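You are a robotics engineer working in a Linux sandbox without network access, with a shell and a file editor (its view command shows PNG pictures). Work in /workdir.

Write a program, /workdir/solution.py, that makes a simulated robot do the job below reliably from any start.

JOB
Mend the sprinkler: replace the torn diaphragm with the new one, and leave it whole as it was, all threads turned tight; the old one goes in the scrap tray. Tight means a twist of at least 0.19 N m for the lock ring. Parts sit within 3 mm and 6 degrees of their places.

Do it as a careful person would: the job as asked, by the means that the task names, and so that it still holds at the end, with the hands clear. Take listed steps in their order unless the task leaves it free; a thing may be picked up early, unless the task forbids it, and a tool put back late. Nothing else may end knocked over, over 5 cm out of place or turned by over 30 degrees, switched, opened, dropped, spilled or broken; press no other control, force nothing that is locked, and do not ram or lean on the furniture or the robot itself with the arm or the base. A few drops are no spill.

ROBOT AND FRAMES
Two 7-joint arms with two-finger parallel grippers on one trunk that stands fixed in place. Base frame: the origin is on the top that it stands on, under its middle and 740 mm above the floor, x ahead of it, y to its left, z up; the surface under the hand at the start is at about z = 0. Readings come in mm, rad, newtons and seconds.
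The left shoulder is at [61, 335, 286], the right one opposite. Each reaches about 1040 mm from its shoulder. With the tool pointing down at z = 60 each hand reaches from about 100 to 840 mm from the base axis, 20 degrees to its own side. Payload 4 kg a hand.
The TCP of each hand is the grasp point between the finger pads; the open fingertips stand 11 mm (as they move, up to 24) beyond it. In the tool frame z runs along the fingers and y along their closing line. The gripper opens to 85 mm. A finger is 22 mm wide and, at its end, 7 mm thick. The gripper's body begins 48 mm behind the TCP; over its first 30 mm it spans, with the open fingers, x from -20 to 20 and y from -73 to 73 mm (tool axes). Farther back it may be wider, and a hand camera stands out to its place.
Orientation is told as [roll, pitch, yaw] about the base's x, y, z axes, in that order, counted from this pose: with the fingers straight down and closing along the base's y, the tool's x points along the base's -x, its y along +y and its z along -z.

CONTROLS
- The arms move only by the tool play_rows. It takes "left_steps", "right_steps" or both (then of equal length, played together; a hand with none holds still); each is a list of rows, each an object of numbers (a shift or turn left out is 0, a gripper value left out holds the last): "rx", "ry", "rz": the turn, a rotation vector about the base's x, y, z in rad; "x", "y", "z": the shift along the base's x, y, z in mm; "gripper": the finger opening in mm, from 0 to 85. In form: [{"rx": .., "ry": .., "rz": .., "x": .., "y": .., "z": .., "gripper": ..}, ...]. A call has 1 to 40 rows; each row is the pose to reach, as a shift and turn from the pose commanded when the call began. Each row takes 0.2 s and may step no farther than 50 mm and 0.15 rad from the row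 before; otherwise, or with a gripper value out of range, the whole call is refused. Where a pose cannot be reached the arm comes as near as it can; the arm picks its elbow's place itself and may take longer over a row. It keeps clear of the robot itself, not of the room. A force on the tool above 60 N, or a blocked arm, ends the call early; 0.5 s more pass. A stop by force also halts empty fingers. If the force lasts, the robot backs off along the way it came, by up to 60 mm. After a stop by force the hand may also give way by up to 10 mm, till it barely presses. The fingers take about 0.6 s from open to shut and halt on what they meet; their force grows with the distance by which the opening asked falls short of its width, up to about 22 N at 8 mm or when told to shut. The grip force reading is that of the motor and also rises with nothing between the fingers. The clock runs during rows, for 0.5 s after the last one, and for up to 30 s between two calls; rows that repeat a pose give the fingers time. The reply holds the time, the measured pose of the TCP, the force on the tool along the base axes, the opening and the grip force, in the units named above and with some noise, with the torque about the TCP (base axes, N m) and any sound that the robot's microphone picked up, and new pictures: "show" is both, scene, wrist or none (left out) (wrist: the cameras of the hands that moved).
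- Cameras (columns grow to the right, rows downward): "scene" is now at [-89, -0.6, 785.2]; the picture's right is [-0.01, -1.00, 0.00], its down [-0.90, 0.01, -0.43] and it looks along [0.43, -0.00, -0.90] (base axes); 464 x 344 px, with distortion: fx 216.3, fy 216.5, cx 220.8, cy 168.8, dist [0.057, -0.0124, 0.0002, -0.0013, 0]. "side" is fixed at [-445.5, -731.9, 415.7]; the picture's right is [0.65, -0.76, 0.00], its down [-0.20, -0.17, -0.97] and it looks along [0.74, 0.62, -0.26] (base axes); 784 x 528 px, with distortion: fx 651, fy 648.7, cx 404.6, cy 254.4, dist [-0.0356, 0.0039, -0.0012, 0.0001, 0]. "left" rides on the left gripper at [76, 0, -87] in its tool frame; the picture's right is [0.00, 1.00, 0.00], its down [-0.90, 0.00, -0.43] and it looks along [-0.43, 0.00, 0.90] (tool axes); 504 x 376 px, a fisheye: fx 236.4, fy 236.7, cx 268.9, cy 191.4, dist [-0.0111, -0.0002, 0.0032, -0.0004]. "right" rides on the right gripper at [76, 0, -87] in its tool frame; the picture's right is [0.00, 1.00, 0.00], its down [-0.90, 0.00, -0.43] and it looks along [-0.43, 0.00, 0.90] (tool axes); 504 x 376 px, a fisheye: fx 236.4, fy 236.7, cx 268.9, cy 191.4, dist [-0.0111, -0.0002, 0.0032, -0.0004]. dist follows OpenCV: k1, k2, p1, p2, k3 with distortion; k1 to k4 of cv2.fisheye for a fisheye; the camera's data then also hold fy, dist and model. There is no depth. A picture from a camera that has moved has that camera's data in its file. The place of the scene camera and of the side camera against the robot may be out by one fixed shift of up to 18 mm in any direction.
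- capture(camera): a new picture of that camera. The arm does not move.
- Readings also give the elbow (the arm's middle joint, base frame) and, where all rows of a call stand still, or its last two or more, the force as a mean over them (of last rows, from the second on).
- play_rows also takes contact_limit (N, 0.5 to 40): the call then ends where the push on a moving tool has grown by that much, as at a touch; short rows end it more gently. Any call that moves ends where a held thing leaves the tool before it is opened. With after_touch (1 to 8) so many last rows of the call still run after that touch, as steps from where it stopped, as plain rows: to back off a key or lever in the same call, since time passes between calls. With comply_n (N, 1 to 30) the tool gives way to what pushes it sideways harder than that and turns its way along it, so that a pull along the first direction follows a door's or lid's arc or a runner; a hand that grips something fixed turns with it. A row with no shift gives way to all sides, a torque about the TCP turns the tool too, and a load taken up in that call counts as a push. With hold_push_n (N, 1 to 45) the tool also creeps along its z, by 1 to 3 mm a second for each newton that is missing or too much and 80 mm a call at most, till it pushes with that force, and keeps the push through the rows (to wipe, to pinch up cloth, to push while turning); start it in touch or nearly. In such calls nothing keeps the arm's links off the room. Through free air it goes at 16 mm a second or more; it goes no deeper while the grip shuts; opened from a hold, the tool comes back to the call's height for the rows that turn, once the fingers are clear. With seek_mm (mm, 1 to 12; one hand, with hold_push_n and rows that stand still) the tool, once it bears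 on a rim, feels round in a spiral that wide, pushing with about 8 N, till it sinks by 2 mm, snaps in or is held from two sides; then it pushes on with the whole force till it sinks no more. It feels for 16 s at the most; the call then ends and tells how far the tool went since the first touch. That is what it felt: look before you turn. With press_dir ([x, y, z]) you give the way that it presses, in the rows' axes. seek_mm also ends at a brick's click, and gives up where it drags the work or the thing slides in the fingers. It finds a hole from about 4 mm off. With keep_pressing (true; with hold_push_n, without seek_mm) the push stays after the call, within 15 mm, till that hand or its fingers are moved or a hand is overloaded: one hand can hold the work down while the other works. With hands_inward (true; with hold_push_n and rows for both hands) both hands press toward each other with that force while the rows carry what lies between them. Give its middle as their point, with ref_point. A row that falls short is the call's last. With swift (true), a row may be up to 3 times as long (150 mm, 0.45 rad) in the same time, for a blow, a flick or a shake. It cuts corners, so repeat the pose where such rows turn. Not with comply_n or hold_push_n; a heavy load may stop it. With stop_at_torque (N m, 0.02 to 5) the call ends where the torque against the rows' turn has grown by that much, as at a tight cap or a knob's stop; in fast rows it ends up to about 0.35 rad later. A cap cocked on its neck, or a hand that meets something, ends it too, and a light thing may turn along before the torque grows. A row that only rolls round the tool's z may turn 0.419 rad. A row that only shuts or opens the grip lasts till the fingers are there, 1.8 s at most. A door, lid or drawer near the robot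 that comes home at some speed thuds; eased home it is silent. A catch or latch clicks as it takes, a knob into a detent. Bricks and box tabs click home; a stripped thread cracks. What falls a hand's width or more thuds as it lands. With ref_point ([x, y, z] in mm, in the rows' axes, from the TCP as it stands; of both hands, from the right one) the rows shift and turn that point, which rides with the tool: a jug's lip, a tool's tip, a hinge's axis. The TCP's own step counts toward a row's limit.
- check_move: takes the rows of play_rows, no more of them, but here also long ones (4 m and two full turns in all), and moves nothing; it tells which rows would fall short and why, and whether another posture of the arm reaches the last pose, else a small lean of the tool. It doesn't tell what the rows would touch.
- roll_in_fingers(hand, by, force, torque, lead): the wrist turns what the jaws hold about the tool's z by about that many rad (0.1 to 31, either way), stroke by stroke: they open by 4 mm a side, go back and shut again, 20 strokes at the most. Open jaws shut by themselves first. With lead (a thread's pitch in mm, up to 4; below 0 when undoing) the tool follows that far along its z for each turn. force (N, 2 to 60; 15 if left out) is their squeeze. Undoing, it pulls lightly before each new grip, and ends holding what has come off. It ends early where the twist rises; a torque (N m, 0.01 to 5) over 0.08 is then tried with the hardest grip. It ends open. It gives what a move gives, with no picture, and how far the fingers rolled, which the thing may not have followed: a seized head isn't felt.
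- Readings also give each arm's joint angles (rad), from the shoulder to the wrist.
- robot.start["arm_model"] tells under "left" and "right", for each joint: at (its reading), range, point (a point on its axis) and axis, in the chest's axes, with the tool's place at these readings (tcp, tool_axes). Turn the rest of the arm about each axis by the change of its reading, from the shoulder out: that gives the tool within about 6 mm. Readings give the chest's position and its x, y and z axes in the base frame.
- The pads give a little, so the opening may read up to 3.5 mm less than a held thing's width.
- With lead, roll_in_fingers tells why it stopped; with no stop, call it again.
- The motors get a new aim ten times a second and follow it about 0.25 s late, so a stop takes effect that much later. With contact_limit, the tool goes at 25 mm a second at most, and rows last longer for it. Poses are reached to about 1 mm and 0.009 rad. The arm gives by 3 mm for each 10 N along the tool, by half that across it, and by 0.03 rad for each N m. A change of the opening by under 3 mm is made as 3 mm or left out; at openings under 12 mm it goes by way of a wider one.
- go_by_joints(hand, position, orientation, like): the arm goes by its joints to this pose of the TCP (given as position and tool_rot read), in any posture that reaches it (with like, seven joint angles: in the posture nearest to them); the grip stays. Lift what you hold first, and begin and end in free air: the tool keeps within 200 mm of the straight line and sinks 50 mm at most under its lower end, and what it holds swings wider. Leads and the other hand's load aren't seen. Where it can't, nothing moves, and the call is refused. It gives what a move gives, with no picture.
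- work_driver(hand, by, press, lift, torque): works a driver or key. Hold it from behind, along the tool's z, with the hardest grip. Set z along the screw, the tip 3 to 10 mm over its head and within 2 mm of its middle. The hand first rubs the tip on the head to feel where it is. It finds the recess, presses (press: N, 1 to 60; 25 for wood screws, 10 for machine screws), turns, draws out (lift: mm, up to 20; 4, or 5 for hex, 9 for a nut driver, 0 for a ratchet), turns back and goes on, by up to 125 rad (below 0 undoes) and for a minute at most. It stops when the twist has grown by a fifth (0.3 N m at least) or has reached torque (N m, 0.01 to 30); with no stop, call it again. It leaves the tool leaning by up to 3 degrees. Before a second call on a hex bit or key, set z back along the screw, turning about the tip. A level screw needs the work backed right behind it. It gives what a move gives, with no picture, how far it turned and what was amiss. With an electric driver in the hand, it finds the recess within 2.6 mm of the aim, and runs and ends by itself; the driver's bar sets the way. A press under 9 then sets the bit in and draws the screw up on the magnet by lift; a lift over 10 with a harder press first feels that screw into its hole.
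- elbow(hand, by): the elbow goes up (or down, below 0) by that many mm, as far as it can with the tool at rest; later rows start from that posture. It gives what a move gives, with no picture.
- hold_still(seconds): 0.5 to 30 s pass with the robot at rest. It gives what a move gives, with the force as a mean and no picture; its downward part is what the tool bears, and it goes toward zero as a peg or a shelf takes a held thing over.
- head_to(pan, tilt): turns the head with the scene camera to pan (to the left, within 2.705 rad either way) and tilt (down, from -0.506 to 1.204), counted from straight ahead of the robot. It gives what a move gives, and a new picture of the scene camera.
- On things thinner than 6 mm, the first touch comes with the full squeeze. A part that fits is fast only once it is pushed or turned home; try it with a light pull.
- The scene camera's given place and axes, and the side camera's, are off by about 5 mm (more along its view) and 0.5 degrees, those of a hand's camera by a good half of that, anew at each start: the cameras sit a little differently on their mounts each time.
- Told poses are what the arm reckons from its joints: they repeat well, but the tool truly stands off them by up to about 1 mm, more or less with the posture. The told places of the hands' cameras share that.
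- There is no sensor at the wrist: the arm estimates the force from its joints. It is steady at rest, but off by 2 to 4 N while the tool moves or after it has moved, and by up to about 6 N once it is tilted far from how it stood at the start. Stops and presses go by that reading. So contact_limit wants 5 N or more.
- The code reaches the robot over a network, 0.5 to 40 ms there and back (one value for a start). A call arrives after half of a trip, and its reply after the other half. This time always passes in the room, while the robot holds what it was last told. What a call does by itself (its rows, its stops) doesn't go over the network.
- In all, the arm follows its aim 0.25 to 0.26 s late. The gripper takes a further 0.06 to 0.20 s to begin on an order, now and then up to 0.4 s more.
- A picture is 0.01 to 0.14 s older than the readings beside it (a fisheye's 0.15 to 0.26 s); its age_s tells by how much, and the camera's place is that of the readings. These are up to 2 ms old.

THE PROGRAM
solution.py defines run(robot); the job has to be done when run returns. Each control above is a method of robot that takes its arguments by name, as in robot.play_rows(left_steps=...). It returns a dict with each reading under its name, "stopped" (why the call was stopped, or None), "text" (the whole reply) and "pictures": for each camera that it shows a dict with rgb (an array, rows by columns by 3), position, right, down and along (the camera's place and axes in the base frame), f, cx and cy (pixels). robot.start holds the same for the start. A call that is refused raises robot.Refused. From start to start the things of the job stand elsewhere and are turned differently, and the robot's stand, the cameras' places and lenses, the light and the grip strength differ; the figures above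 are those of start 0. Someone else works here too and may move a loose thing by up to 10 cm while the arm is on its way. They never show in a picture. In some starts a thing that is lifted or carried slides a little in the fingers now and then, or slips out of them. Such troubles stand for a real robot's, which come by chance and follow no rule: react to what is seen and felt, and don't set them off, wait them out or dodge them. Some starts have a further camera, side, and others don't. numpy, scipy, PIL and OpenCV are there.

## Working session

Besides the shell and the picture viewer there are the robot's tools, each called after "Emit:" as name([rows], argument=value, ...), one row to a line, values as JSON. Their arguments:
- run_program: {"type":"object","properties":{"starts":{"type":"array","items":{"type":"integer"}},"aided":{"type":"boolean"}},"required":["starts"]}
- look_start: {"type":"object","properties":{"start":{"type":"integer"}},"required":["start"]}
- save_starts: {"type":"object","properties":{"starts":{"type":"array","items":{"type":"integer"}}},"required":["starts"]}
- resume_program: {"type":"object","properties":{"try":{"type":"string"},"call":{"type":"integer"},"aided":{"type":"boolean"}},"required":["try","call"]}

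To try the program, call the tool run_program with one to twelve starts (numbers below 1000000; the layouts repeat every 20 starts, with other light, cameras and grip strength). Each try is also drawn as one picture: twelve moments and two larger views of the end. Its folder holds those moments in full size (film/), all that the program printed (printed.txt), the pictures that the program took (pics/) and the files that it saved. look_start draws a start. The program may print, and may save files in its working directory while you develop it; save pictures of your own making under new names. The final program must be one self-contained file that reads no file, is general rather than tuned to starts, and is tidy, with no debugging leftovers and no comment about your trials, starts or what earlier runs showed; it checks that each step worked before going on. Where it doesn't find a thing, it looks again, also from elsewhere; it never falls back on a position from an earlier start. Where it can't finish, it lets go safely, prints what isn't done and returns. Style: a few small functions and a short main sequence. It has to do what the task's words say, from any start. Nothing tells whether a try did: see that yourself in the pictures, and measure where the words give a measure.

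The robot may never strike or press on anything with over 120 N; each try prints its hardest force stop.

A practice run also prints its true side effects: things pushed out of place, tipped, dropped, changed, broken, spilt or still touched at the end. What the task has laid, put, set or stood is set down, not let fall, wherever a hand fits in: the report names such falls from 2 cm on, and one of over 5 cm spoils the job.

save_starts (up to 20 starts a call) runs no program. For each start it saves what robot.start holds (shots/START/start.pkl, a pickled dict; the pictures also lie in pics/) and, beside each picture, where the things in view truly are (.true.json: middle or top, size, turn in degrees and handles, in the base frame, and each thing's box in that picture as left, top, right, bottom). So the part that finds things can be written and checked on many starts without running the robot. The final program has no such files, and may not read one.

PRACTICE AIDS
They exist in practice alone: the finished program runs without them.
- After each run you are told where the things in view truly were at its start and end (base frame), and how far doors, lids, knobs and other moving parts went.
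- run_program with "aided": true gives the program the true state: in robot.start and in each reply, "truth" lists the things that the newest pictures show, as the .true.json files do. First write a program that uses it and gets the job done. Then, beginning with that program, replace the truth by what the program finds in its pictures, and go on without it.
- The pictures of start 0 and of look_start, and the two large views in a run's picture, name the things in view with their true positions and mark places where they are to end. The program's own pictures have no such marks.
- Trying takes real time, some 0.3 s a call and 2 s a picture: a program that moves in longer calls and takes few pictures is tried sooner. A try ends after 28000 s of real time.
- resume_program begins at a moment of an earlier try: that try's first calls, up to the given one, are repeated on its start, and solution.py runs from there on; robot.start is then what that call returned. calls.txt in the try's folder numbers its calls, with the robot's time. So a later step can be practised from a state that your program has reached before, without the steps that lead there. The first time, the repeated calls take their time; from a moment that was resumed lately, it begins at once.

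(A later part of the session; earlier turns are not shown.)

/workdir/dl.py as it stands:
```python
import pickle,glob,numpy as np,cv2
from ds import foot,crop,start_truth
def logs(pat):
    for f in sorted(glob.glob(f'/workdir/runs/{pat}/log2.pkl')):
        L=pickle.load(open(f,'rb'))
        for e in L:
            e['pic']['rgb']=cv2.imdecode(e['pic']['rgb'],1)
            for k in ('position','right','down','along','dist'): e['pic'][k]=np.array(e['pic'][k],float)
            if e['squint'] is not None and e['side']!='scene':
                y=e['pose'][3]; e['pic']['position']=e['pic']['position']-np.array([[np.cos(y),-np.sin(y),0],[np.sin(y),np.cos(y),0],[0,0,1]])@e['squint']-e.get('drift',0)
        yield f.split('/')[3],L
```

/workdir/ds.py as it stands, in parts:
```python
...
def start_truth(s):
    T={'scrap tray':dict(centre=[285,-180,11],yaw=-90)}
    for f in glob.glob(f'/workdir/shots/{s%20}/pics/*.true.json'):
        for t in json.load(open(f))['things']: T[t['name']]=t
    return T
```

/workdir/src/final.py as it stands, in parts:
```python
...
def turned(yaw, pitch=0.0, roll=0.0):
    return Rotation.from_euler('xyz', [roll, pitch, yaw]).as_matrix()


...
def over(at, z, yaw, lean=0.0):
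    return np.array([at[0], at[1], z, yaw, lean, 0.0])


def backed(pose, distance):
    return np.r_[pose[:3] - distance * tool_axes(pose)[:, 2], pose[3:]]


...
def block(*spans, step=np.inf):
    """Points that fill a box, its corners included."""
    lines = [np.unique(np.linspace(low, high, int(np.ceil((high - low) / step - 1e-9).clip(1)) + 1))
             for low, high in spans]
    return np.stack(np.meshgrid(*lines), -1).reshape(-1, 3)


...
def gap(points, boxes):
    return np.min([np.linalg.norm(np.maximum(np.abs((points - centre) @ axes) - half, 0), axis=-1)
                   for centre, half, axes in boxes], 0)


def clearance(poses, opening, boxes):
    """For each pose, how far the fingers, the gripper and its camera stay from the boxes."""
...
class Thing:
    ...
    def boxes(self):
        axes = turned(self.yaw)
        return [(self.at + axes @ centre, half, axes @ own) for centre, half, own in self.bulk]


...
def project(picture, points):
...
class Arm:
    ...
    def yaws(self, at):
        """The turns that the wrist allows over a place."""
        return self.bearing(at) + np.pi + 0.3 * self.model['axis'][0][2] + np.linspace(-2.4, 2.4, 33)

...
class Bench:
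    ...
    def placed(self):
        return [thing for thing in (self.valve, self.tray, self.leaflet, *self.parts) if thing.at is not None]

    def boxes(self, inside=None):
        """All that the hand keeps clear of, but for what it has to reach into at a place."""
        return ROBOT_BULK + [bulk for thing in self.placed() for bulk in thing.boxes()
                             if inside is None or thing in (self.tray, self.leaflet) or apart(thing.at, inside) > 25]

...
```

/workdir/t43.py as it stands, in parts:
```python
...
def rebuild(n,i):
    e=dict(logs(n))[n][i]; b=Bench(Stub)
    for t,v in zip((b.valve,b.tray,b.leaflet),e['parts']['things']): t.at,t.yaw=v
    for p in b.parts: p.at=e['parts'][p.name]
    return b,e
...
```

```bash
cd /workdir && sed -n 760,1100p src/final.py; cat src/dev.py; cat build.sh; cat t43.py
```

```text
    """Brings a hand over a part, by sight if it lies loose. Returns the arm and its poses for gripping.

    Where there is room, a loose part is first gripped crosswise, which centres it for the grip that carries it.
    """
    for attempt in range(5):
        if in_valve(part.at) and apart(part.at, bench.valve.at) < 5:
            part.at = bench.seat(part)
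        at, heading, rest = part.at, part.heading, part.rest
        arm, pose = bench.fallen_stance(arms, part) if part.fallen else bench.stance(arms, part, at)
        poses = [pose]
        if not (part.fallen or in_valve(at) or pose[4]):
            across = max(bench.swing(arm, part, at, pose[3]), key=lambda yaw: abs(yaw - pose[3]))
            poses.insert(0, over(pose, pose[2], across))
        bench.travel(arm, poses[0])
        arm.grip(part.opening(at))
        if not in_valve(at):
            sight(bench, arm, part, poses[0])
        if apart(at, part.at) < 5 and (attempt > 1 or part.rest is rest and np.cos(part.heading - heading) > 0.9):
            part.heading, part.rest = heading, rest
            return arm, [pose + np.r_[part.at - at, 0, 0, 0] for pose in poses]
    raise Lost


def take(bench, part, arms):
    """Picks a part up. Returns the arm, and the lean at which its hand is to set the part down."""
    arm, (*crosswise, pose) = approach(bench, part, arms)
    first = (*crosswise, pose)[0]
    arm.go(backed(first, 40))
    if arm.move(first, step=5, contact_limit=10) and arm.pose[2] > first[2] + 4:
        raise Lost
    if crosswise:
        arm.clasp(part.rest.width)
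        arm.grip(part.opening(part.at))
        arm.go(pose)
    arm.clasp(None if part.fallen else part.rest.width)
    part.at, bench.held = None, part
    arm.go(backed(pose, 25), step=8)
    arm.go(raised(pose))
    return arm, part.righting(pose[3]) if part.fallen else pose[4]


def lower(bench, arm, part, at, lean=0.0):
    """Carries the part to a place and lowers it till it touches. Returns how much too high it stands."""
    pose = bench.stance([arm], part, at, [lean])[1]
    bench.travel(arm, pose)
    arm.clasp()
    arm.go(backed(pose, 35))
    arm.move(backed(pose, -6), step=3, contact_limit=6)
    if in_valve(at) and arm.pose[2] > pose[2] + part.slack:
        arm.feel_round()
    return arm.pose[2] - pose[2]


def let_go(bench, arm, part, at):
    """Opens the hand, and looks whether the part stays where it was put."""
    arm.grip(part.opening(at))
    part.at, part.yaw, bench.held = at, arm.pose[3], None
    part.heading = part.yaw + np.pi * (arm.pose[4] > 0)
    sight(bench, arm, part, arm.pose)


def lay_aside(bench, arm, part, arms, lean=0.0):
    for at in islice(bench.spots(part, arms), 12):
        with suppress(Blocked):
            if lower(bench, arm, part, at, lean) < (25 if part.fallen else SLIDE):
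                return let_go(bench, arm, part, at)
    raise Unfinished(f'no free place for the {part.name}')


def tray_floor(bench, arm, part):
    """The middle of the tray's floor, seen afresh with the part in the hand."""
    tray = bench.tray
    for _ in range(4):
        pose = bench.stance([arm], part, tray.at, [0.0])[1]
        bench.travel(arm, pose)
        arm.go(raised(pose, 20 + LOOK))
        picture = arm.picture()
        score, at, yaw = ranked(match(picture, TRAY, tray.at, 110, 5, tray.yaw + turn)
                                for turn in np.arange(-0.6, 0.7, 0.1))[0]
        moved, tray.at, tray.yaw = apart(at, tray.at), at, yaw
        if score < SEEN:
            tray.at = None
            survey(bench)
        elif moved < 10:
            return at + [0, 0, 4]
    raise Unfinished('the scrap tray could not be made out from close by')


def check_below(bench, part):
    """After a mishap with a part, sees that the one that belongs under it is still in the valve, or fits it anew."""
    below = {bench.spring: bench.new, bench.bonnet: bench.spring, bench.ring: bench.bonnet}.get(part)
    if below and not in_valve(part.at):
        arm, pose = bench.stance(bench.arms[:1], below, below.at)
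        bench.travel(arm, pose)
        try:
            sight(bench, arm, below, pose)
        except Lost:
            bring(bench, part)  # it may cover the other one
            hunt(bench, below)
            check_below(bench, below)
            bring(bench, below, bench.valve)


def bring(bench, part, goal=None):
    """Moves a part into the valve or the tray, or just out of the way. A part that is awkwardly held or will not
    go in is laid aside and taken afresh; one that is lost is looked for."""
    for _ in range(16):
        arms = sorted(bench.arms, key=lambda arm: not arm.reaches((goal or bench.valve).at))
        try:
            arm, lean = take(bench, part, arms)
            if goal and arm is arms[0] and not (part.fallen or lean):
                at = tray_floor(bench, arm, part) if goal is bench.tray else bench.seat(part)
                if lower(bench, arm, part, at) < (part.slack if in_valve(at) else SLIDE):
                    return let_go(bench, arm, part, at)
            lay_aside(bench, arm, part, {arm, arms[0]}, lean)
        except Lost:
            hunt(bench, part)
        if not goal and not in_valve(part.at):
            return
        if goal is bench.valve:
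            check_below(bench, part)
    raise Unfinished(f'the {part.name} would not go to its place')


# ---------------------------------------------------------------- the lock ring

def span_ring(bench, z):
    """Puts the open fingers round the ring on the valve. Returns the arm and the yaws that it can turn between."""
    arm, seat = bench.arms[0], bench.seat(bench.ring)
    low, high = bench.swing(arm, bench.ring, seat, bench.yaw)
    if high - low < 0.5:
        raise Unfinished('no room to turn the lock ring')
    bench.travel(arm, over(seat, z, bench.yaw))
    arm.grip(bench.ring.opening(seat))
    arm.go(over(seat, z + 45, bench.yaw))
    if arm.move(over(seat, z, bench.yaw), step=5, contact_limit=10):
        raise Unfinished('the fingers do not go round the lock ring')
    return arm, low, high


def unscrew(bench):
    """Turns the ring stroke by stroke, till a light pull lifts it.

    The ring leads the hand round the valve's axis, which tells that axis more exactly than the camera does.
    """
    ring, valve = bench.ring, bench.valve
    top = ring.seat + ring.rest.hold
    arm, low, high = span_ring(bench, top - THREAD)
    with suppress(Lost):  # a ring that is gone from the fingers is off its thread, too
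        for z in np.arange(top - THREAD, top + 0.6 * THREAD, (high - low) * RISE):
            arm.go(over(valve.at, z, low))
            arm.clasp(ring.rest.width)
            start, z = arm.read('position'), z + (high - low) * RISE
            arm.move(over(valve.at, z, high))
            shift = 0.2 * (high - low) * (pivot(start, arm.read('position'), high - low) - valve.at)
            valve.at, arm.drift = valve.at + shift, arm.drift - shift
            fast = arm.move(over(arm.pose, z + 6, high), step=2, contact_limit=8)
            if not fast:
                arm.move(over(valve.at, min(z, top), high))
            arm.grip(ring.opening(ring.at))
            if not fast:
                return
        raise Unfinished('the lock ring does not come free')


def twist_home(arm, seat, low):
    """Turns on in small steps while the twist grows. Returns whether the ring took the full twist."""
    twists = []
    while len(twists) < 25 and arm.pose[3] > low - 0.2 and max(twists, default=0) < TIGHT:
        arm.move(over(seat, arm.pose[2], arm.pose[3] - 0.02))
        twists.append(arm.read('torque')[2])
    return twists[-1] >= TIGHT or (len(twists) == 25 and np.mean(twists[-10:]) > 0.3)


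def screw_down(bench):
    """Turns the ring stroke by stroke. Returns whether it came tight at the end of its thread."""
    ring, seat = bench.ring, bench.seat(bench.ring)
    top, wound, tight = seat[2] + ring.rest.hold, 0.0, False
    arm, low, high = span_ring(bench, top)
    while not tight and wound * RISE < 1.6 * THREAD:
        arm.go(over(seat, arm.pose[2], high))
        arm.clasp(ring.rest.width)
        z = top - min(THREAD, (wound + high - low) * RISE)
        if arm.move(over(seat, z, low), stop_at_torque=0.42) or wound * RISE > THREAD:
            tight = twist_home(arm, seat, low)
        wound += high - arm.pose[3]
        arm.grip(ring.opening(seat))
    return tight and wound * RISE > 0.85 * THREAD


def lock(bench):
    """Screws the ring on and looks at the result; a ring that jams or does not catch is taken off and set on anew."""
    arm = bench.arms[0]
    for _ in range(3):
        bring(bench, bench.ring, bench.valve)
        with suppress(Lost):
            if screw_down(bench):
                arm.go(over(arm.pose, 75 + LOOK, arm.pose[3]))
                score, at, _ = match(arm.picture(), CAP, bench.valve.at, 10)
                if score > SEEN and apart(at, bench.valve.at) < 3:
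                    return
        unscrew(bench)
        bring(bench, bench.ring)
    raise Unfinished('the lock ring does not come tight')


def leave(bench):
    """Sets down what is still held, and takes the hand away."""
    arm, troubles = bench.busy, (Unfinished, Lost, bench.robot.Refused)
    with suppress(*troubles):
        if bench.held:
            lay_aside(bench, arm, bench.held, [arm])
    with suppress(*troubles):
        if bench.held:
            arm.move(raised(arm.pose, bench.held.rest.hold - 3), step=4, contact_limit=6)
        if arm:
            arm.release()
        bench.withdraw()


def run(robot):
    bench = Bench(robot)
    steps = [('find the things', find_things),
             ('unscrew the lock ring', unscrew),
             ('lay the lock ring aside', bring, bench.ring),
             ('lay the bonnet aside', bring, bench.bonnet),
             ('lay the spring aside', bring, bench.spring),
             ('put the torn diaphragm in the tray', bring, bench.torn, bench.tray),
             ('fit the new diaphragm', bring, bench.new, bench.valve),
             ('fit the spring', bring, bench.spring, bench.valve),
             ('fit the bonnet', bring, bench.bonnet, bench.valve),
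             ('screw the lock ring tight', lock)]
    for done, (_, step, *things) in enumerate(steps):
        try:
            step(bench, *things)
        except (Unfinished, Lost, robot.Refused) as trouble:
            print(f'Stopped: {str(trouble) or "a part is not where it belongs"}.',
                  'Not done:', '; '.join(name for name, *_ in steps[done:]))
            break
    leave(bench)


# ================================================================ development logging
import pickle, time, traceback, json
np.set_printoptions(precision=2, suppress=True, linewidth=200)
VERBOSE = False
CHAOS = 0.0
_rng = np.random.default_rng()
_LOG, _TXT, _T = [], [], dict(truth={}, depth=0, time=0, bench=None)
_NAMES = {'lock ring': 'lock ring', 'bonnet': 'valve bonnet', 'spring': 'valve spring', 'torn diaphragm': 'torn diaphragm', 'new diaphragm': 'diaphragm', 'scrap tray': 'scrap tray'}
def _say(*a):
    _TXT.append('%6.1f ' % _T['time'] + '  ' * _T['depth'] + ' '.join(str(x) for x in a))
def _show(x):
    if isinstance(x, Thing): return x.name
    if isinstance(x, Arm): return x.side
    if isinstance(x, Bench): return ''
    if isinstance(x, Rest): return 'tilt%d' % np.degrees(x.tilt)
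    if isinstance(x, dict): return 'pic'
    if isinstance(x, (float, np.floating)): return '%.2f' % x
    if isinstance(x, (list, tuple, set)):
        if len(x) and isinstance(list(x)[0], tuple): return 'solids'
        return '(' + ','.join(_show(y) for y in x) + ')'
    return str(x)
def _wrap(f, name, quiet=False):
    def g(*a, **k):
        if not quiet: _say(name, *[_show(x) for x in a])
        _T['depth'] += 1
        try:
            r = f(*a, **k)
        except Exception as e:
            _T['depth'] -= 1; _say('!!', name, type(e).__name__, str(e)[:150]); raise
        _T['depth'] -= 1
        if r is not None: _say('=', name, _show(r))
        return r
    return g
for _n in 'survey centre sight hunt take lower let_go lay_aside tray_floor check_below bring unscrew twist_home screw_down lock leave'.split():
    if _n in globals(): globals()[_n] = _wrap(globals()[_n], _n)
search = _wrap(search, 'search', True)
_match, _ranked = match, ranked
def match(*a, **k):
    r = _match(*a, **k)
    if len(a) == 4 and a[3] in (35, 10): _say('= fit %.2f' % r[0], r[1])
    return r
def _mw(_pm):
    def _m(self, pic, at, span):
        r = _pm(self, pic, at, span)
        if span == 15 and traceback.extract_stack()[-2].name == 'sight': _say('= fit %.2f' % r[0], r[1], 'rest %d heading %d' % (self.rests.index(r[3]), np.degrees(r[2])) if r[3] is not self.rests[0] else '')
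        return r
    return _m
for _c in (Part, Ring, Spring, Bonnet): _c.match = _mw(_c.match)
def ranked(m):
    r = _ranked(m)
    if traceback.extract_stack()[-2].name in ('spy', 'tray_floor'): _say('= best', *[_show(x) for x in r[:2]])
    return r
for _n in 'swing way_out'.split(): setattr(Bench, _n, _wrap(getattr(Bench, _n), _n, True))
_route = Bench.route
def _r(self, arm, goal):
    r = _route(self, arm, goal)
    if len(r) > 1: _say('VIA', arm.pose, r[0], r[1])
    return r
Bench.route = _r
_init = Bench.__init__
def _i(self, robot): _init(self, robot); _T['bench'] = self
Bench.__init__ = _i
def _foot(t): return np.array([*t['centre'][:2], t['foot_top_z'][0]], float)
class _Spy:
    def __init__(s, robot): s._r = robot; s.start = robot.start; s.Refused = robot.Refused
    def __getattr__(s, name):
        def call(**k):
            b = _T['bench']; arm = b.busy if b else None
            before = arm.read('joint angles') if arm else None
            drop = False
            if name == 'play_rows' and b.held and len(k) == 1 and arm.pose[2] > 110 and 'gripper' not in k[arm.side + '_steps'][0] and _T.get('drops', 0) < 5 and not b.held.fallen and _rng.random() < CHAOS:
                rows = k[arm.side + '_steps']; rows = rows[:_rng.integers(0, len(rows))] or [dict(x=0., y=0., z=0.)]
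                a = _rng.uniform(0, 6.28); v = _rng.uniform(8, 22); w = min(85, b.held.rest.width + 25)
                if arm.pose[2] + rows[-1]['z'] > 130:
                    rows = rows + [dict(rows[-1], x=rows[-1]['x'] + v * n * np.cos(a), y=rows[-1]['y'] + v * n * np.sin(a), gripper=w) for n in (1, 2)]
                    k = {arm.side + '_steps': rows}; drop = True; _T['drops'] = _T.get('drops', 0) + 1
            try:
                r = getattr(s._r, name)(**k)
                if drop: r = dict(r, stopped='chaos: the held thing left the tool'); _say('DROP', b.held.name)
            except s.Refused as e:
                _say('REFUSED', name, str(e)[:150]); raise
            _T['time'] = r.get('time', _T['time']); _T['calls'] = _T.get('calls', 0) + 1
            ex = [l for l in r['text'].split('\n') if l.strip() and not l.startswith(('left_', 'right_', 'chest', 'head', 'time', 'stops so far', 'stopped in')) and 'joints allow' not in l and 'changed by as much' not in l]
            if ex and name != 'capture': _say('NOTE', name, [e[:150] for e in ex])
            if name == 'go_by_joints' and arm and k['hand'] == arm.side and k['position'][2] < 300:
                d = np.abs(np.array(r[arm.side + '_joint angles']) - before).max()
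                if d > 0.4: _say('POSTURE', '%.2f' % d, before, np.array(r[arm.side + '_joint angles']), arm.side)
            if name == 'play_rows' and arm:
                rows = k.get(arm.side + '_steps', [{}]); g = lambda n: np.array(r[arm.side + '_' + n])
                opts = {o: v for o, v in k.items() if not o.endswith('_steps')}
                if VERBOSE and arm.pose[2] < 100 or opts or r['stopped'] or (0 < abs(rows[-1].get('rz', 0)) < 0.03 and arm.pose[2] < 100) or ('gripper' in rows[0] and 66 < arm.pose[2] < 84):
                    _say('. #%d' % _T['calls'], list(opts.values()) or rows[0].get('gripper', ''), np.array([rows[-1].get(c, 0) for c in ('x', 'y', 'z', 'rz')]) if VERBOSE else '', 'STOP ' + r['stopped'].split(': ')[-1][:22] if r['stopped'] else '', g('position'), 'yaw %.3f' % g('tool_rot')[2], 'w', g('width'), 'F', g('contact_force'), 'Tz', g('torque')[2])
            if name == 'capture':
                cam = k['camera']; T = {t['name']: t for t in r.get('truth', [])}
                stack = [f.name for f in traceback.extract_stack() if f.name not in ('g', 'call', 'picture')]
                held = {p.name: None if p.at is None else p.at.copy() for p in b.parts}; held['things'] = [(t.at.copy(), t.yaw) if t.at is not None else None for t in (b.valve, b.tray, b.leaflet)]
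                pic = dict(r['pictures'][cam]); pic['rgb'] = cv2.imencode('.png', pic['rgb'])[1]
                _LOG.append(dict(tag='/'.join(stack[-2:]), pic=pic, truth=T, side=cam, time=_T['time'], pose=arm.pose.copy() if arm else None, squint=arm.squint.copy() if arm else None, drift=arm.drift.copy() if arm else None, parts=held, call=_T['calls'], depth=list(_TXT[-3:])))
                _say('PIC', len(_LOG) - 1, '#%d' % _T['calls'], cam, *['%s%s%s' % (n.split()[-1][:3] if 'torn' not in n else 'torn', _foot(t).astype(int).tolist(), '/%d' % t['tilt'] if t['tilt'] > 2 else '') for n, t in T.items() if n in _NAMES.values()])
            return r
        return call
_run = run
def run(robot):
    t0 = time.process_time()
    try:
        _run(_Spy(robot))
    except Exception:
        _say(traceback.format_exc()); print(traceback.format_exc()[-700:])
    finally:
        b = _T['bench']
        _say('END cpu %.0f' % (time.process_time() - t0), 'valve', b.valve.at, 'squint', [a.squint for a in b.arms], b.arms[0].side)
        pickle.dump(_LOG, open('log2.pkl', 'wb')); open('trace.txt', 'w').write('\n'.join(_TXT) + '\n')
#!/bin/bash
cd /workdir; cat src/final.py src/dev.py $2 > solution.py; sed -i "s/^CHAOS = .*/CHAOS = ${1:-0.0}/" solution.py; python3 -m py_compile solution.py
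from t25 import *
def rebuild(n,i):
    e=dict(logs(n))[n][i]; b=Bench(Stub)
    for t,v in zip((b.valve,b.tray,b.leaflet),e['parts']['things']): t.at,t.yaw=v
    for p in b.parts: p.at=e['parts'][p.name]
    return b,e
if __name__=='__main__':
    b,e=rebuild('033_start118',12); arm=b.arms[0]; arm.reply=dict(arm.reply,left_width=38.)
    p=raised(np.array([-89.7,-155.79,29.49,1.72,-.35,0])); print(p, clearance([p],38,b.boxes()), apart(backed(p,310),arm.shoulder), arm.yaws(p)[[0,-1]])
    for at in places(40,p)[:400]:
        if 280<apart(at,arm.shoulder)<540:
            d=over(at,TRAVEL,np.clip(p[3],*arm.yaws(at)[[0,-1]])); poses=np.linspace(p,d,12)
            up=clearance(np.linspace(d,raised(d,PARK),6),85,b.boxes()).min()
            if up>30 and apart(at,p)<300: print(at, 'way %.0f'%clearance(poses,38,b.boxes()).min(), 'up %.0f'%up, all(arm.reaches(q,-10) for q in poses))
    b,e=rebuild('033_start112',25); print('leaflet',b.leaflet.at,b.leaflet.yaw,start_truth(12)['leaflet'])
    s=b.spring; s.at=np.array([333,41,0.]); s.rest=s.rests[1]; s.heading=.52
    print(gap(s.at[None]+[0,0,3],b.leaflet.boxes()))
    for lean in (0,.35,-.35):
      for aside in (0,8,-8):
        for arm in b.arms:
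            z=s.rest.hold-18+11*abs(lean); poses=[backed(over(s.at+aside*turned(y)[:,0],z,y,lean),18) for y in arm.yaws(s.at)]
            c=clearance(poses,38,b.boxes(s.at)); print(lean,aside,arm.side,'%.1f at yaw %.2f'%(c.max(),poses[c.argmax()][3]), '%.1f'%b.stances(arm,s,s.at,lean,aside)[1].max())
```

```bash
cd /workdir && python3 tr.py 047_start192 | cut -c1-220 | head -70; echo; python3 tr.py 047_start198 | cut -c1-260 | head; head -30 t25.py
```

```text
  42.7 = fit 0.64 [214.08 19.55 0.] P1 #15 rin[210, 20, 50]
  48.8 = fit 0.68 [209.58 18.51 0.] P2 #18 rin[210, 20, 50]
  52.6 = fit 0.67 [210.07 21.56 0.] P3 #21 rin[210, 20, 50]
  58.9 = fit 0.71 [209.93 18.76 0.] P4 #27 rin[210, 20, 50]
  65.0 = fit 0.72 [211.39 19.34 0.] P5 #30 rin[210, 20, 50]
  68.8 = fit 0.77 [211.17 19.25 0.] P6 #33 rin[210, 20, 50]
68.8 unscrew
161.5 bring lock ring
174.5 = take (left,0.00)
  184.3 lower left ring [ 200. -240. 0.] 0.00 -> 0.60
  187.6 = fit 0.85 [200.75 -241.09 0.] P7 #92 rin[200, -240, 0]
187.6 bring bonnet
202.3 !! take Lost
  754.8 hunt 25 views 0.80 last ['0.12'] 0.12,[479.99 -334.35 0.],3.14,tilt98)  P32 #334 bon[308, -43, -11]/100
1098.4 !! bring Unfinished the bonnet is nowhere to be seen and reached

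1.5 NOTE play_rows ['left hand out of reach, approached as far as the arm can: row 3 (row 3: joint 6 at its end (1 is at the shoulder)
# glitter detector for the spring
from dl import *
import sys,collections,os
exec(open('src/final.py').read())
np.set_printoptions(precision=2,suppress=True,linewidth=220)
class Stub: start=pickle.load(open('shots/0/start.pkl','rb'))
BOARD=False
def bench_of(n,e,skip):
    b=Bench(Stub); N={'lock ring':b.ring,'valve bonnet':b.bonnet,'valve spring':b.spring,'torn diaphragm':b.torn,'diaphragm':b.new}
    T=start_truth(int(n.split('start')[1])%20)
    for th,m in ((b.valve,'lock ring'),(b.tray,'scrap tray'),(b.leaflet,'leaflet')):
        t=e['truth'].get(m,T[m]) if th is b.tray else T[m]
        th.at=np.r_[t['centre'][:2],0.]; th.yaw=np.radians(t['yaw'])
    for m,p in N.items():
        t=e['truth'].get(m); p.at=None if not t or m==skip else np.r_[t['centre'][:2],max(0,t['foot_top_z'][0])]
    return b
def data(name):
    f='d_%s.pkl'%name.replace(' ','_')
    if os.path.exists(f): return pickle.load(open(f,'rb'))
    TR,FA=[],[]
    for n,L in logs('0[23][0-9]_*'):
        E=[e for e in L if e['pose'] is not None and e['side']!='scene']; c=collections.Counter()
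        for e in E:
            t=e['truth'].get(name); mid=(e['pose'][:3]+e['pic']['position'])/2; close=e['pose'][2]<140
            if t and 0<t['centre'][2]<35 and (apart(t['centre'],backed(e['pose'],(8-e['pose'][2])/np.cos(e['pose'][4])))<25 if close else apart(t['centre'],mid)<110):
                k=(close,10<t['tilt']<170); c[k]+=1
                if c[k]<=12: TR.append((n,e))
        H=[e for e in E if e['pose'][2]>150 and 'spy' in e['tag']]; FA+=[(n,e) for e in H[::max(1,len(H)//10)]]
    pickle.dump((TR,FA),open(f,'wb')); return TR,FA
def evaluate(name,f,show=False):
```

```bash
cd /workdir && python3 tr.py 047_start196 | grep -n -A60 "screw_down" | cut -c1-200 | head -90
```

```text
45:488.8 screw_down
46:629.8 = screw_down True
47-  631.7 = fit 0.56 [109.31 19.93 0.] P20 #428 rin[110, 20, 50]
```

```bash
cd /workdir && grep -A90 "screw_down$" runs/047_start196/trace.txt | cut -c1-190 | head -100; grep -v "= best\|PIC" runs/047_start192/trace.txt | sed -n '/bring bonnet/,$p' | cut -c1-200 | head -30
```

```text
(no output)
```

```bash
cd /workdir && cat > t46.py <<'EOF'
from t43 import *
b,e=rebuild('047_start192',9)
print([ (t.name,t.at,t.yaw) for t in b.placed()])
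s=b.bonnet; s.at=np.array([308,-43,0.]); s.rest=s.rests[1]; s.heading=2.36
print('gap', [ (t.name, gap(s.at[None]+[0,0,15],t.boxes())) for t in b.placed() if t is not s])
for op in (60,48,42):
  for lean in (0,.2,-.2,.35,-.35,.6,-.6):
      out=[]
      for aside in (0,8,-8):
        for arm in b.arms:
            z=s.rest.hold-18+11*abs(lean); poses=[backed(over(s.at+aside*turned(y)[:,0],z,y,lean),18) for y in arm.yaws(s.at)]
            c=clearance(poses,op,b.boxes(s.at)); out.append('%s%d %.0f@%.1f'%(arm.side[0],aside,c.max(),poses[c.argmax()][3]))
      print(op,lean,out)
EOF
python3 t46.py; ls runs/047_start192/pics | head -20
```

```text
[('valve', array([210.32,  19.95,   0.  ]), np.float64(4.71)), ('scrap tray', array([ 337.24, -178.57,    0.  ]), np.float64(1.56)), ('leaflet', array([450.29, 121.59,   0.  ]), np.float64(4.6)), ('lock ring', array([ 200.75, -241.09,    0.  ]), 0.0), ('spring', array([210.7 ,  19.32,  73.  ]), 0.0), ('torn diaphragm', array([210.7 ,  19.32,  58.  ]), 0.0), ('new diaphragm', array([ 97.43, -21.48,   0.  ]), 0.0)]
gap [('valve', array([47.92])), ('scrap tray', array([70.25])), ('leaflet', array([25.37])), ('lock ring', array([195.68])), ('spring', array([119.08])), ('torn diaphragm', array([99.88])), ('new diaphragm', array([188.72]))]
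60 0 ['l0 3@-0.2', 'r0 3@5.9', 'l8 1@0.1', 'r8 1@6.1', 'l-8 3@-0.2', 'r-8 3@5.8']
60 0.2 ['l0 5@3.2', 'r0 5@3.2', 'l8 1@4.0', 'r8 1@4.0', 'l-8 5@-0.1', 'r-8 5@6.1']
60 -0.2 ['l0 0@-0.5', 'r0 0@1.9', 'l8 0@-0.5', 'r8 0@1.9', 'l-8 0@0.8', 'r-8 0@1.9']
60 0.35 ['l0 2@-0.1', 'r0 1@6.1', 'l8 0@-0.5', 'r8 0@1.9', 'l-8 0@-0.5', 'r-8 0@2.9']
60 -0.35 ['l0 0@-0.5', 'r0 0@1.9', 'l8 0@-0.5', 'r8 0@1.9', 'l-8 0@-0.5', 'r-8 0@1.9']
60 0.6 ['l0 0@-0.5', 'r0 0@1.9', 'l8 0@-0.5', 'r8 0@1.9', 'l-8 0@-0.5', 'r-8 0@1.9']
60 -0.6 ['l0 0@-0.5', 'r0 0@1.9', 'l8 0@-0.5', 'r8 0@1.9', 'l-8 0@-0.5', 'r-8 0@1.9']
48 0 ['l0 3@-0.2', 'r0 3@5.9', 'l8 1@2.5', 'r8 1@6.1', 'l-8 3@-0.2', 'r-8 3@5.6']
48 0.2 ['l0 5@3.2', 'r0 4@3.1', 'l8 0@-0.5', 'r8 0@1.9', 'l-8 5@-0.1', 'r-8 5@6.1']
48 -0.2 ['l0 0@-0.5', 'r0 0@1.9', 'l8 0@-0.5', 'r8 0@1.9', 'l-8 0@-0.5', 'r-8 0@1.9']
48 0.35 ['l0 2@-0.1', 'r0 1@6.1', 'l8 0@-0.5', 'r8 0@1.9', 'l-8 0@-0.5', 'r-8 0@2.9']
48 -0.35 ['l0 0@-0.5', 'r0 0@1.9', 'l8 0@-0.5', 'r8 0@1.9', 'l-8 0@-0.5', 'r-8 0@1.9']
48 0.6 ['l0 0@-0.5', 'r0 0@1.9', 'l8 0@-0.5', 'r8 0@1.9', 'l-8 0@-0.5', 'r-8 0@1.9']
48 -0.6 ['l0 0@-0.5', 'r0 0@1.9', 'l8 0@-0.5', 'r8 0@1.9', 'l-8 0@-0.5', 'r-8 0@1.9']
42 0 ['l0 3@-0.2', 'r0 3@5.9', 'l8 1@2.3', 'r8 2@2.3', 'l-8 3@-0.2', 'r-8 3@5.6']
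42 0.2 ['l0 5@3.2', 'r0 5@3.2', 'l8 0@-0.5', 'r8 0@1.9', 'l-8 5@-0.1', 'r-8 6@6.7']
42 -0.2 ['l0 0@-0.5', 'r0 0@1.9', 'l8 0@-0.5', 'r8 0@1.9', 'l-8 0@-0.5', 'r-8 0@1.9']
42 0.35 ['l0 2@-0.1', 'r0 1@6.1', 'l8 0@-0.5', 'r8 0@1.9', 'l-8 0@-0.5', 'r-8 0@2.9']
42 -0.35 ['l0 0@-0.5', 'r0 0@1.9', 'l8 0@-0.5', 'r8 0@1.9', 'l-8 0@-0.5', 'r-8 0@1.9']
42 0.6 ['l0 0@-0.5', 'r0 0@1.9', 'l8 0@-0.5', 'r8 0@1.9', 'l-8 0@-0.5', 'r-8 0@1.9']
42 -0.6 ['l0 0@-0.5', 'r0 0@1.9', 'l8 0@-0.5', 'r8 0@1.9', 'l-8 0@-0.5', 'r-8 0@1.9']
000_left.json
000_left.png
000_right.json
000_right.png
000_scene.json
000_scene.png
000_side.json
000_side.png
007_scene.json
007_scene.png
009_scene.json
009_scene.png
019_left.json
019_left.png
023_left.json
023_left.png
026_left.json
026_left.png
034_left.json
034_left.png
```

```bash
cd /workdir && cat tr.py | head -30; sed -n '/ screw_down/,$p' runs/047_start196/trace.txt | cut -c1-170 | head -80; python3 - <<'EOF'
from t43 import *
L=dict(logs('047_start192'))['047_start192']
for i in (9,): cv2.imwrite('/tmp/a.png', cv2.resize(cv2.imdecode(L[i]['pic']['rgb'],1)[...,::-1],None,fx=2,fy=2)); print(L[i]['tag'],L[i]['pose'])
EOF
```

```text
# compact story of a run from the first drop on
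import sys,re
T=open(f'/workdir/runs/{sys.argv[1]}/trace.txt').read().split('\n')
t0=float(sys.argv[2]) if len(sys.argv)>2 else 0; t1=float(sys.argv[3]) if len(sys.argv)>3 else 1e9
key={'lock':'rin','bonnet':'bon','spring':'spr','torn':'torn','new':'dia'}; part='rin'; hunting=0; last=''; lo=''
for l in T:
    w=l.split()
    if len(w)<2: continue
    try: t=float(w[0])
    except: print(l); continue
    if w[1]=='bring': part=key[w[2]]
    if not t0<=t<=t1: continue
    s=' '.join(w[1:]).replace('[ ','[').replace(' ]',']')
    if w[1]=='PIC':
        m=re.search(part+r'\[[^]]*\](/\d+)?',s); last='P%s %s %s'%(w[2],w[3],m.group(0) if m else '-'); continue
    if w[1]=='hunt': hunting=1; views=[]; continue
    if hunting and s.startswith('= best') and '(' in s: views.append(s.split('(')[1].split(',')[0]); best=s; continue
    if hunting and (w[1] in('take','bring','leave','!!','screw_down') ):
        print(' ',w[0],'hunt',len(views),'views',max(views,default=''),'last',views[-1:],best.split('(')[1][:50] if views else '',last); hunting=0
    if s.startswith('= fit'): print(' ',w[0],s,last)
    elif w[1] in('bring','DROP','NOTE','REFUSED','lock','screw_down','unscrew') or s.startswith(('= take','= screw')) or (w[1]=='!!' and w[2] in('take','lower','bring')): print(w[0],s[:130])
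    elif w[1]=='lower': lo=' '.join(w[2:3]+w[4:])[-34:]
    elif s.startswith('= lower'): print(' ',w[0],'lower',lo,'->',w[3])
 488.8   screw_down 
 488.8     = swing (2.93,3.68)
 495.3     . #339 [10]   [109.7  19.9  79.7] yaw -3.056 w 72.0 F [-0.1  0.1  1.2] Tz 0.08
 498.0     . #341 0.0   [109.9  20.1  79.9] yaw -2.604 w 59.6 F [0.4 1.2 0.6] Tz 0.14
 499.7     . #342 [0.42]   [110.   19.9  79.5] yaw 2.927 w 59.6 F [-0.8  0.6  0.4] Tz 0.12
 500.8     . #343 72.0   [110.   19.9  79.5] yaw 2.927 w 72.0 F [-0.7  0.3  0.3] Tz 0.15
 503.8     . #345 0.0   [110.4  20.   80. ] yaw -2.601 w 59.9 F [-0.7  0.6 -1.3] Tz 0.12
 505.6     . #346 [0.42]   [110.3  19.8  79.6] yaw 2.931 w 59.9 F [ 4.1  1.  -1.5] Tz 0.14
 506.7     . #347 72.0   [110.1  19.8  79.6] yaw 2.929 w 72.0 F [ 0.5  0.6 -0.2] Tz 0.1
 510.0     . #349 0.0   [109.8  19.9  79.3] yaw -2.602 w 59.9 F [0.  0.2 0.9] Tz -0.01
 511.7     . #350 [0.42]   [109.8  20.   78.9] yaw 2.932 w 59.9 F [-0.8  0.1 -1.7] Tz -0.03
 512.8     . #351 72.0   [109.8  20.   78.9] yaw 2.932 w 72.0 F [-0.3 -0.2 -1.8] Tz -0.02
 515.9     . #353 0.0   [109.6  19.8  79.2] yaw -2.606 w 59.9 F [-0.3  1.3 -0.7] Tz 0.15
 517.6     . #354 [0.42]   [109.6  20.1  78.8] yaw 2.932 w 59.9 F [-0.4 -1.3  0.8] Tz 0.04
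 518.7     . #355 72.0   [109.6  20.2  78.8] yaw 2.932 w 72.0 F [ 0.6 -1.5 -0.2] Tz 0.04
 522.2     . #357 0.0   [110.   20.   78.9] yaw -2.606 w 59.9 F [-1.3  0.1 -1.2] Tz 0.08
 524.0     . #358 [0.42]   [110.   20.   78.6] yaw 2.931 w 59.9 F [ 1.3 -0.4  0.4] Tz 0.02
 525.5     . #359 72.0   [109.9  19.8  78.3] yaw 2.931 w 72.0 F [ 1.8 -0.4  0.3] Tz 0.02
 528.8     . #361 0.0   [109.8  19.8  78. ] yaw -2.606 w 59.6 F [ 1.2 -1.  -0.2] Tz 0.16
 530.5     . #362 [0.42]   [109.9  20.   77.6] yaw 2.932 w 59.6 F [-0.4  0.5 -0.8] Tz 0.26
 531.6     . #363 72.0   [110.   19.8  77.7] yaw 2.932 w 72.0 F [ 1.1  0.7 -1.5] Tz 0.03
 535.1     . #365 0.0   [109.9  19.9  77.4] yaw -2.602 w 59.6 F [-0.8 -0.1 -0.3] Tz 0.08
 536.9     . #366 [0.42]   [109.8  19.8  76.9] yaw 2.932 w 59.6 F [ 2.4 -1.1 -1.6] Tz 0.15
 538.0     . #367 72.0   [109.8  19.8  76.9] yaw 2.932 w 72.7 F [ 2.4 -1.1 -1.6] Tz 0.11
 541.5     . #369 0.0   [110.1  19.9  77. ] yaw -2.600 w 59.2 F [ 1.4  1.2 -1.3] Tz 0.05
 543.2     . #370 [0.42]   [110.1  19.8  76.7] yaw 2.934 w 59.2 F [ 0.   1.  -0.1] Tz 0.13
 544.3     . #371 72.0   [110.1  19.8  76.6] yaw 2.934 w 72.4 F [ 0.   1.1 -0.2] Tz 0.13
 547.4     . #373 0.0   [110.   20.2  77.2] yaw -2.604 w 58.9 F [0.8 0.2 0.3] Tz 0.21
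 549.1     . #374 [0.42]   [110.1  19.9  76.8] yaw 2.929 w 58.9 F [-0.2  0.7 -0.1] Tz 0.06
 550.2     . #375 72.0   [110.   19.9  76.8] yaw 2.929 w 72.4 F [ 0.   0.6 -0.5] Tz 0.07
 553.7     . #377 0.0   [110.   19.8  76.2] yaw -2.602 w 59.2 F [ 0.1  0.  -1.4] Tz 0.17
 555.5     . #378 [0.42]   [110.   19.8  75.8] yaw 2.930 w 59.2 F [0.6 2.  1.5] Tz 0.12
 556.6     . #379 72.0   [110.   19.8  75.8] yaw 2.930 w 72.4 F [0.8 2.  1.4] Tz 0.13
 559.9     . #381 0.0   [109.8  19.8  76.1] yaw -2.602 w 59.6 F [-1.7  1.5  0. ] Tz 0.1
 561.6     . #382 [0.42]   [109.9  19.8  75.8] yaw 2.927 w 59.6 F [ 0.7  1.5 -0.7] Tz 0.19
 562.9     . #383 72.0   [109.9  19.8  75.7] yaw 2.927 w 72.7 F [ 0.8  1.1 -0.7] Tz 0.17
 566.1     . #385 0.0   [109.7  19.7  76.1] yaw -2.602 w 59.6 F [1.1 0.2 2.8] Tz 0.06
 567.8     . #386 [0.42]   [109.7  19.8  75.8] yaw 2.929 w 59.6 F [-0.1  1.   2.5] Tz 0.21
 568.9     . #387 72.0   [110.   20.   75.1] yaw 2.929 w 71.6 F [ 0.3 -0.6 -1.3] Tz 0.06
 572.4     . #389 0.0   [110.   20.   75.4] yaw -2.606 w 59.6 F [ 1.3 -1.4 -0.3] Tz 0.04
 574.1     . #390 [0.42]   [110.1  20.   75. ] yaw 2.930 w 59.6 F [ 2.1 -0.5  0.4] Tz 0.12
 575.5     . #391 72.0   [110.1  20.   75. ] yaw 2.930 w 72.0 F [ 2.4 -0.6  0.2] Tz 0.11
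 578.8     . #393 0.0   [109.8  19.8  74.6] yaw -2.602 w 59.9 F [ 0.  -0.7 -0.2] Tz 0.1
 580.5     . #394 [0.42]   [109.8  19.9  74.1] yaw 2.932 w 59.9 F [0.4 0.6 0.4] Tz 0.09
 581.8     . #395 72.0   [109.8  19.9  74. ] yaw 2.930 w 72.0 F [0.7 0.2 0.2] Tz 0.05
 585.3     . #397 0.0   [109.8  19.8  74.6] yaw -2.601 w 59.9 F [ 0.3  0.3 -0.8] Tz 0.11
 587.0     . #398 [0.42]   [109.8  19.9  74.3] yaw 2.930 w 59.9 F [-0.2  0.1 -1.1] Tz 0.08
 588.1     . #399 72.0   [109.7  19.9  73.9] yaw 2.930 w 72.0 F [-0.2 -0.3 -1.1] Tz 0.1
 591.2     . #401 0.0   [110.3  20.2  73.9] yaw -2.600 w 59.9 F [ 0.2  0.5 -0.8] Tz 0.14
 593.6     . #402 [0.42]   [110.3  19.9  73.6] yaw 2.932 w 59.9 F [-0.3  0.  -3.2] Tz 0.12
 595.7     . #403 72.0   [110.4  19.6  74.5] yaw 2.932 w 72.0 F [-0.6  0.6  0.3] Tz 0.12
 599.2     . #405 0.0   [110.   19.9  75.5] yaw -2.606 w 59.9 F [0.8 1.2 1.6] Tz 0.15
 600.9     . #406 [0.42]   [110.   19.8  75.1] yaw 2.928 w 59.9 F [-0.5  1.2  3.4] Tz 0.11
 602.2     . #407 72.0   [110.2  19.8  74.5] yaw 2.928 w 72.0 F [ 1.2  0.5 -0.3] Tz 0.13
 605.8     . #409 0.0   [110.   20.1  75. ] yaw -2.604 w 59.6 F [0.1 0.  0.9] Tz 0.04
 607.5     . #410 [0.42]   [110.   20.   74.6] yaw 2.925 w 59.6 F [0.8 0.6 3.6] Tz 0.25
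 608.8     . #411 72.0   [110.   20.   74.5] yaw 2.928 w 71.6 F [ 1.2  0.1 -0.5] Tz 0.1
 612.4     . #413 0.0   [110.2  20.3  74.2] yaw -2.601 w 59.2 F [-1.1  3.3 -0.3] Tz 0.12
 614.1     . #414 [0.42]   [110.3  19.6  73.8] yaw 2.929 w 59.2 F [0.2 0.4 0.4] Tz 0.15
 615.2     . #415 72.0   [110.3  19.6  73.7] yaw 2.929 w 72.4 F [ 0.2 -0.3  0.1] Tz 0.15
 618.7     . #417 0.0   [110.2  20.   73.6] yaw -2.607 w 59.2 F [ 1.8  1.3 -0.1] Tz 0.14
 620.4     . #418 [0.42]   [110.2  19.8  73.2] yaw 2.929 w 58.9 F [-1.8  0.9  0.4] Tz 0.05
 621.5     . #419 72.0   [110.2  19.8  73.2] yaw 2.929 w 72.4 F [-1.6  1.   0. ] Tz 0.04
 624.9     . #421 0.0   [110.4  20.2  73.3] yaw -2.602 w 58.9 F [0.1 3.  0.4] Tz 0.11
 627.0     . #422 [0.42]  STOP the torque grew by the [109.6  20.   73.6] yaw 2.986 w 59.2 F [-0.3  2.5  0.4] Tz -0.11
 627.0     twist_home left [109.78  19.9   58.  ] 2.93
 627.7       . #423    [109.6  20.   73.6] yaw 2.984 w 59.2 F [-2.8  1.2 -1.2] Tz 0.31
 628.5       . #424    [109.6  20.   73.6] yaw 2.974 w 59.2 F [-2.3  1.7 -1.4] Tz 0.53
 628.5     = twist_home True
 629.8     . #425 72.0   [110.7  20.   73.2] yaw 2.956 w 72.4 F [ 0.3  0.9 -1.6] Tz 0.16
 629.8   = screw_down True
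 631.7   PIC 20 #428 left dia[110, 20, 58] bon[110, 20, 61] rin[110, 20, 50] torn[234, -179, 4] tra[235, -181, 0]
 631.7   = fit 0.56 [109.31  19.93   0.  ]
 631.7 leave 
 633.6   = way_out ([109.78  19.9  165.     2.95   0.     0.  ],[120.     0.   165.     2.95   0.     0.  ])
 642.6 END cpu 16 valve [109.78  19.9    0.  ] squint [array([-1.49, -0.9 ,  0.  ]), array([0., 0., 0.])] leftTraceback (most recent call last):
  File "<stdin>", line 3, in <module>
cv2.error: OpenCV(4.12.0) /io/opencv/modules/imgcodecs/src/loadsave.cpp:1268: error: (-215:Assertion failed) buf.checkVector(1, CV_8U) > 0 in function 'imdecode_'
```

View /tmp/a.png

```text
The path /tmp/a.png does not exist. Please provide a valid path.
```

```bash
cd /workdir && python3 - <<'EOF'
from t43 import *
L=dict(logs('047_start192'))['047_start192']
ims=[]
for i in (0,9):
    p=L[i]['pic']; im=p['rgb'][...,::-1].copy(); print(L[i]['tag'],L[i]['pose'])
    b,e=rebuild('047_start192',9)
    im=cv2.resize(im,None,fx=2,fy=2)
    for c,h,ax in b.leaflet.boxes():
        P=block(*[(-x,x) for x in h],step=10); P=P[(np.abs(np.abs(P)-h)<1e-6).sum(1)>=2]@ax.T+c
        u,v=project(p,P)
        for a,bb in zip(u,v): cv2.circle(im,(int(2*a),int(2*bb)),1,(0,0,255),-1)
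    ims.append(cv2.copyMakeBorder(im,0,752-im.shape[0],0,0,cv2.BORDER_CONSTANT))
cv2.imwrite('/tmp/a.png',np.hstack(ims))
print(start_truth(12)['leaflet'])
EOF
```

```text
find_things/survey None
hunt/spy [213.33   0.   165.     1.71   0.     0.  ]
{'name': 'leaflet', 'centre': [449.0, 121.0, 133.0], 'size': [420.0, 193.0, 265.0], 'yaw': -96.0, 'tilt': 0, 'foot_top_z': [0.0, 265.0], 'box': [120, 123, 424, 288]}
```

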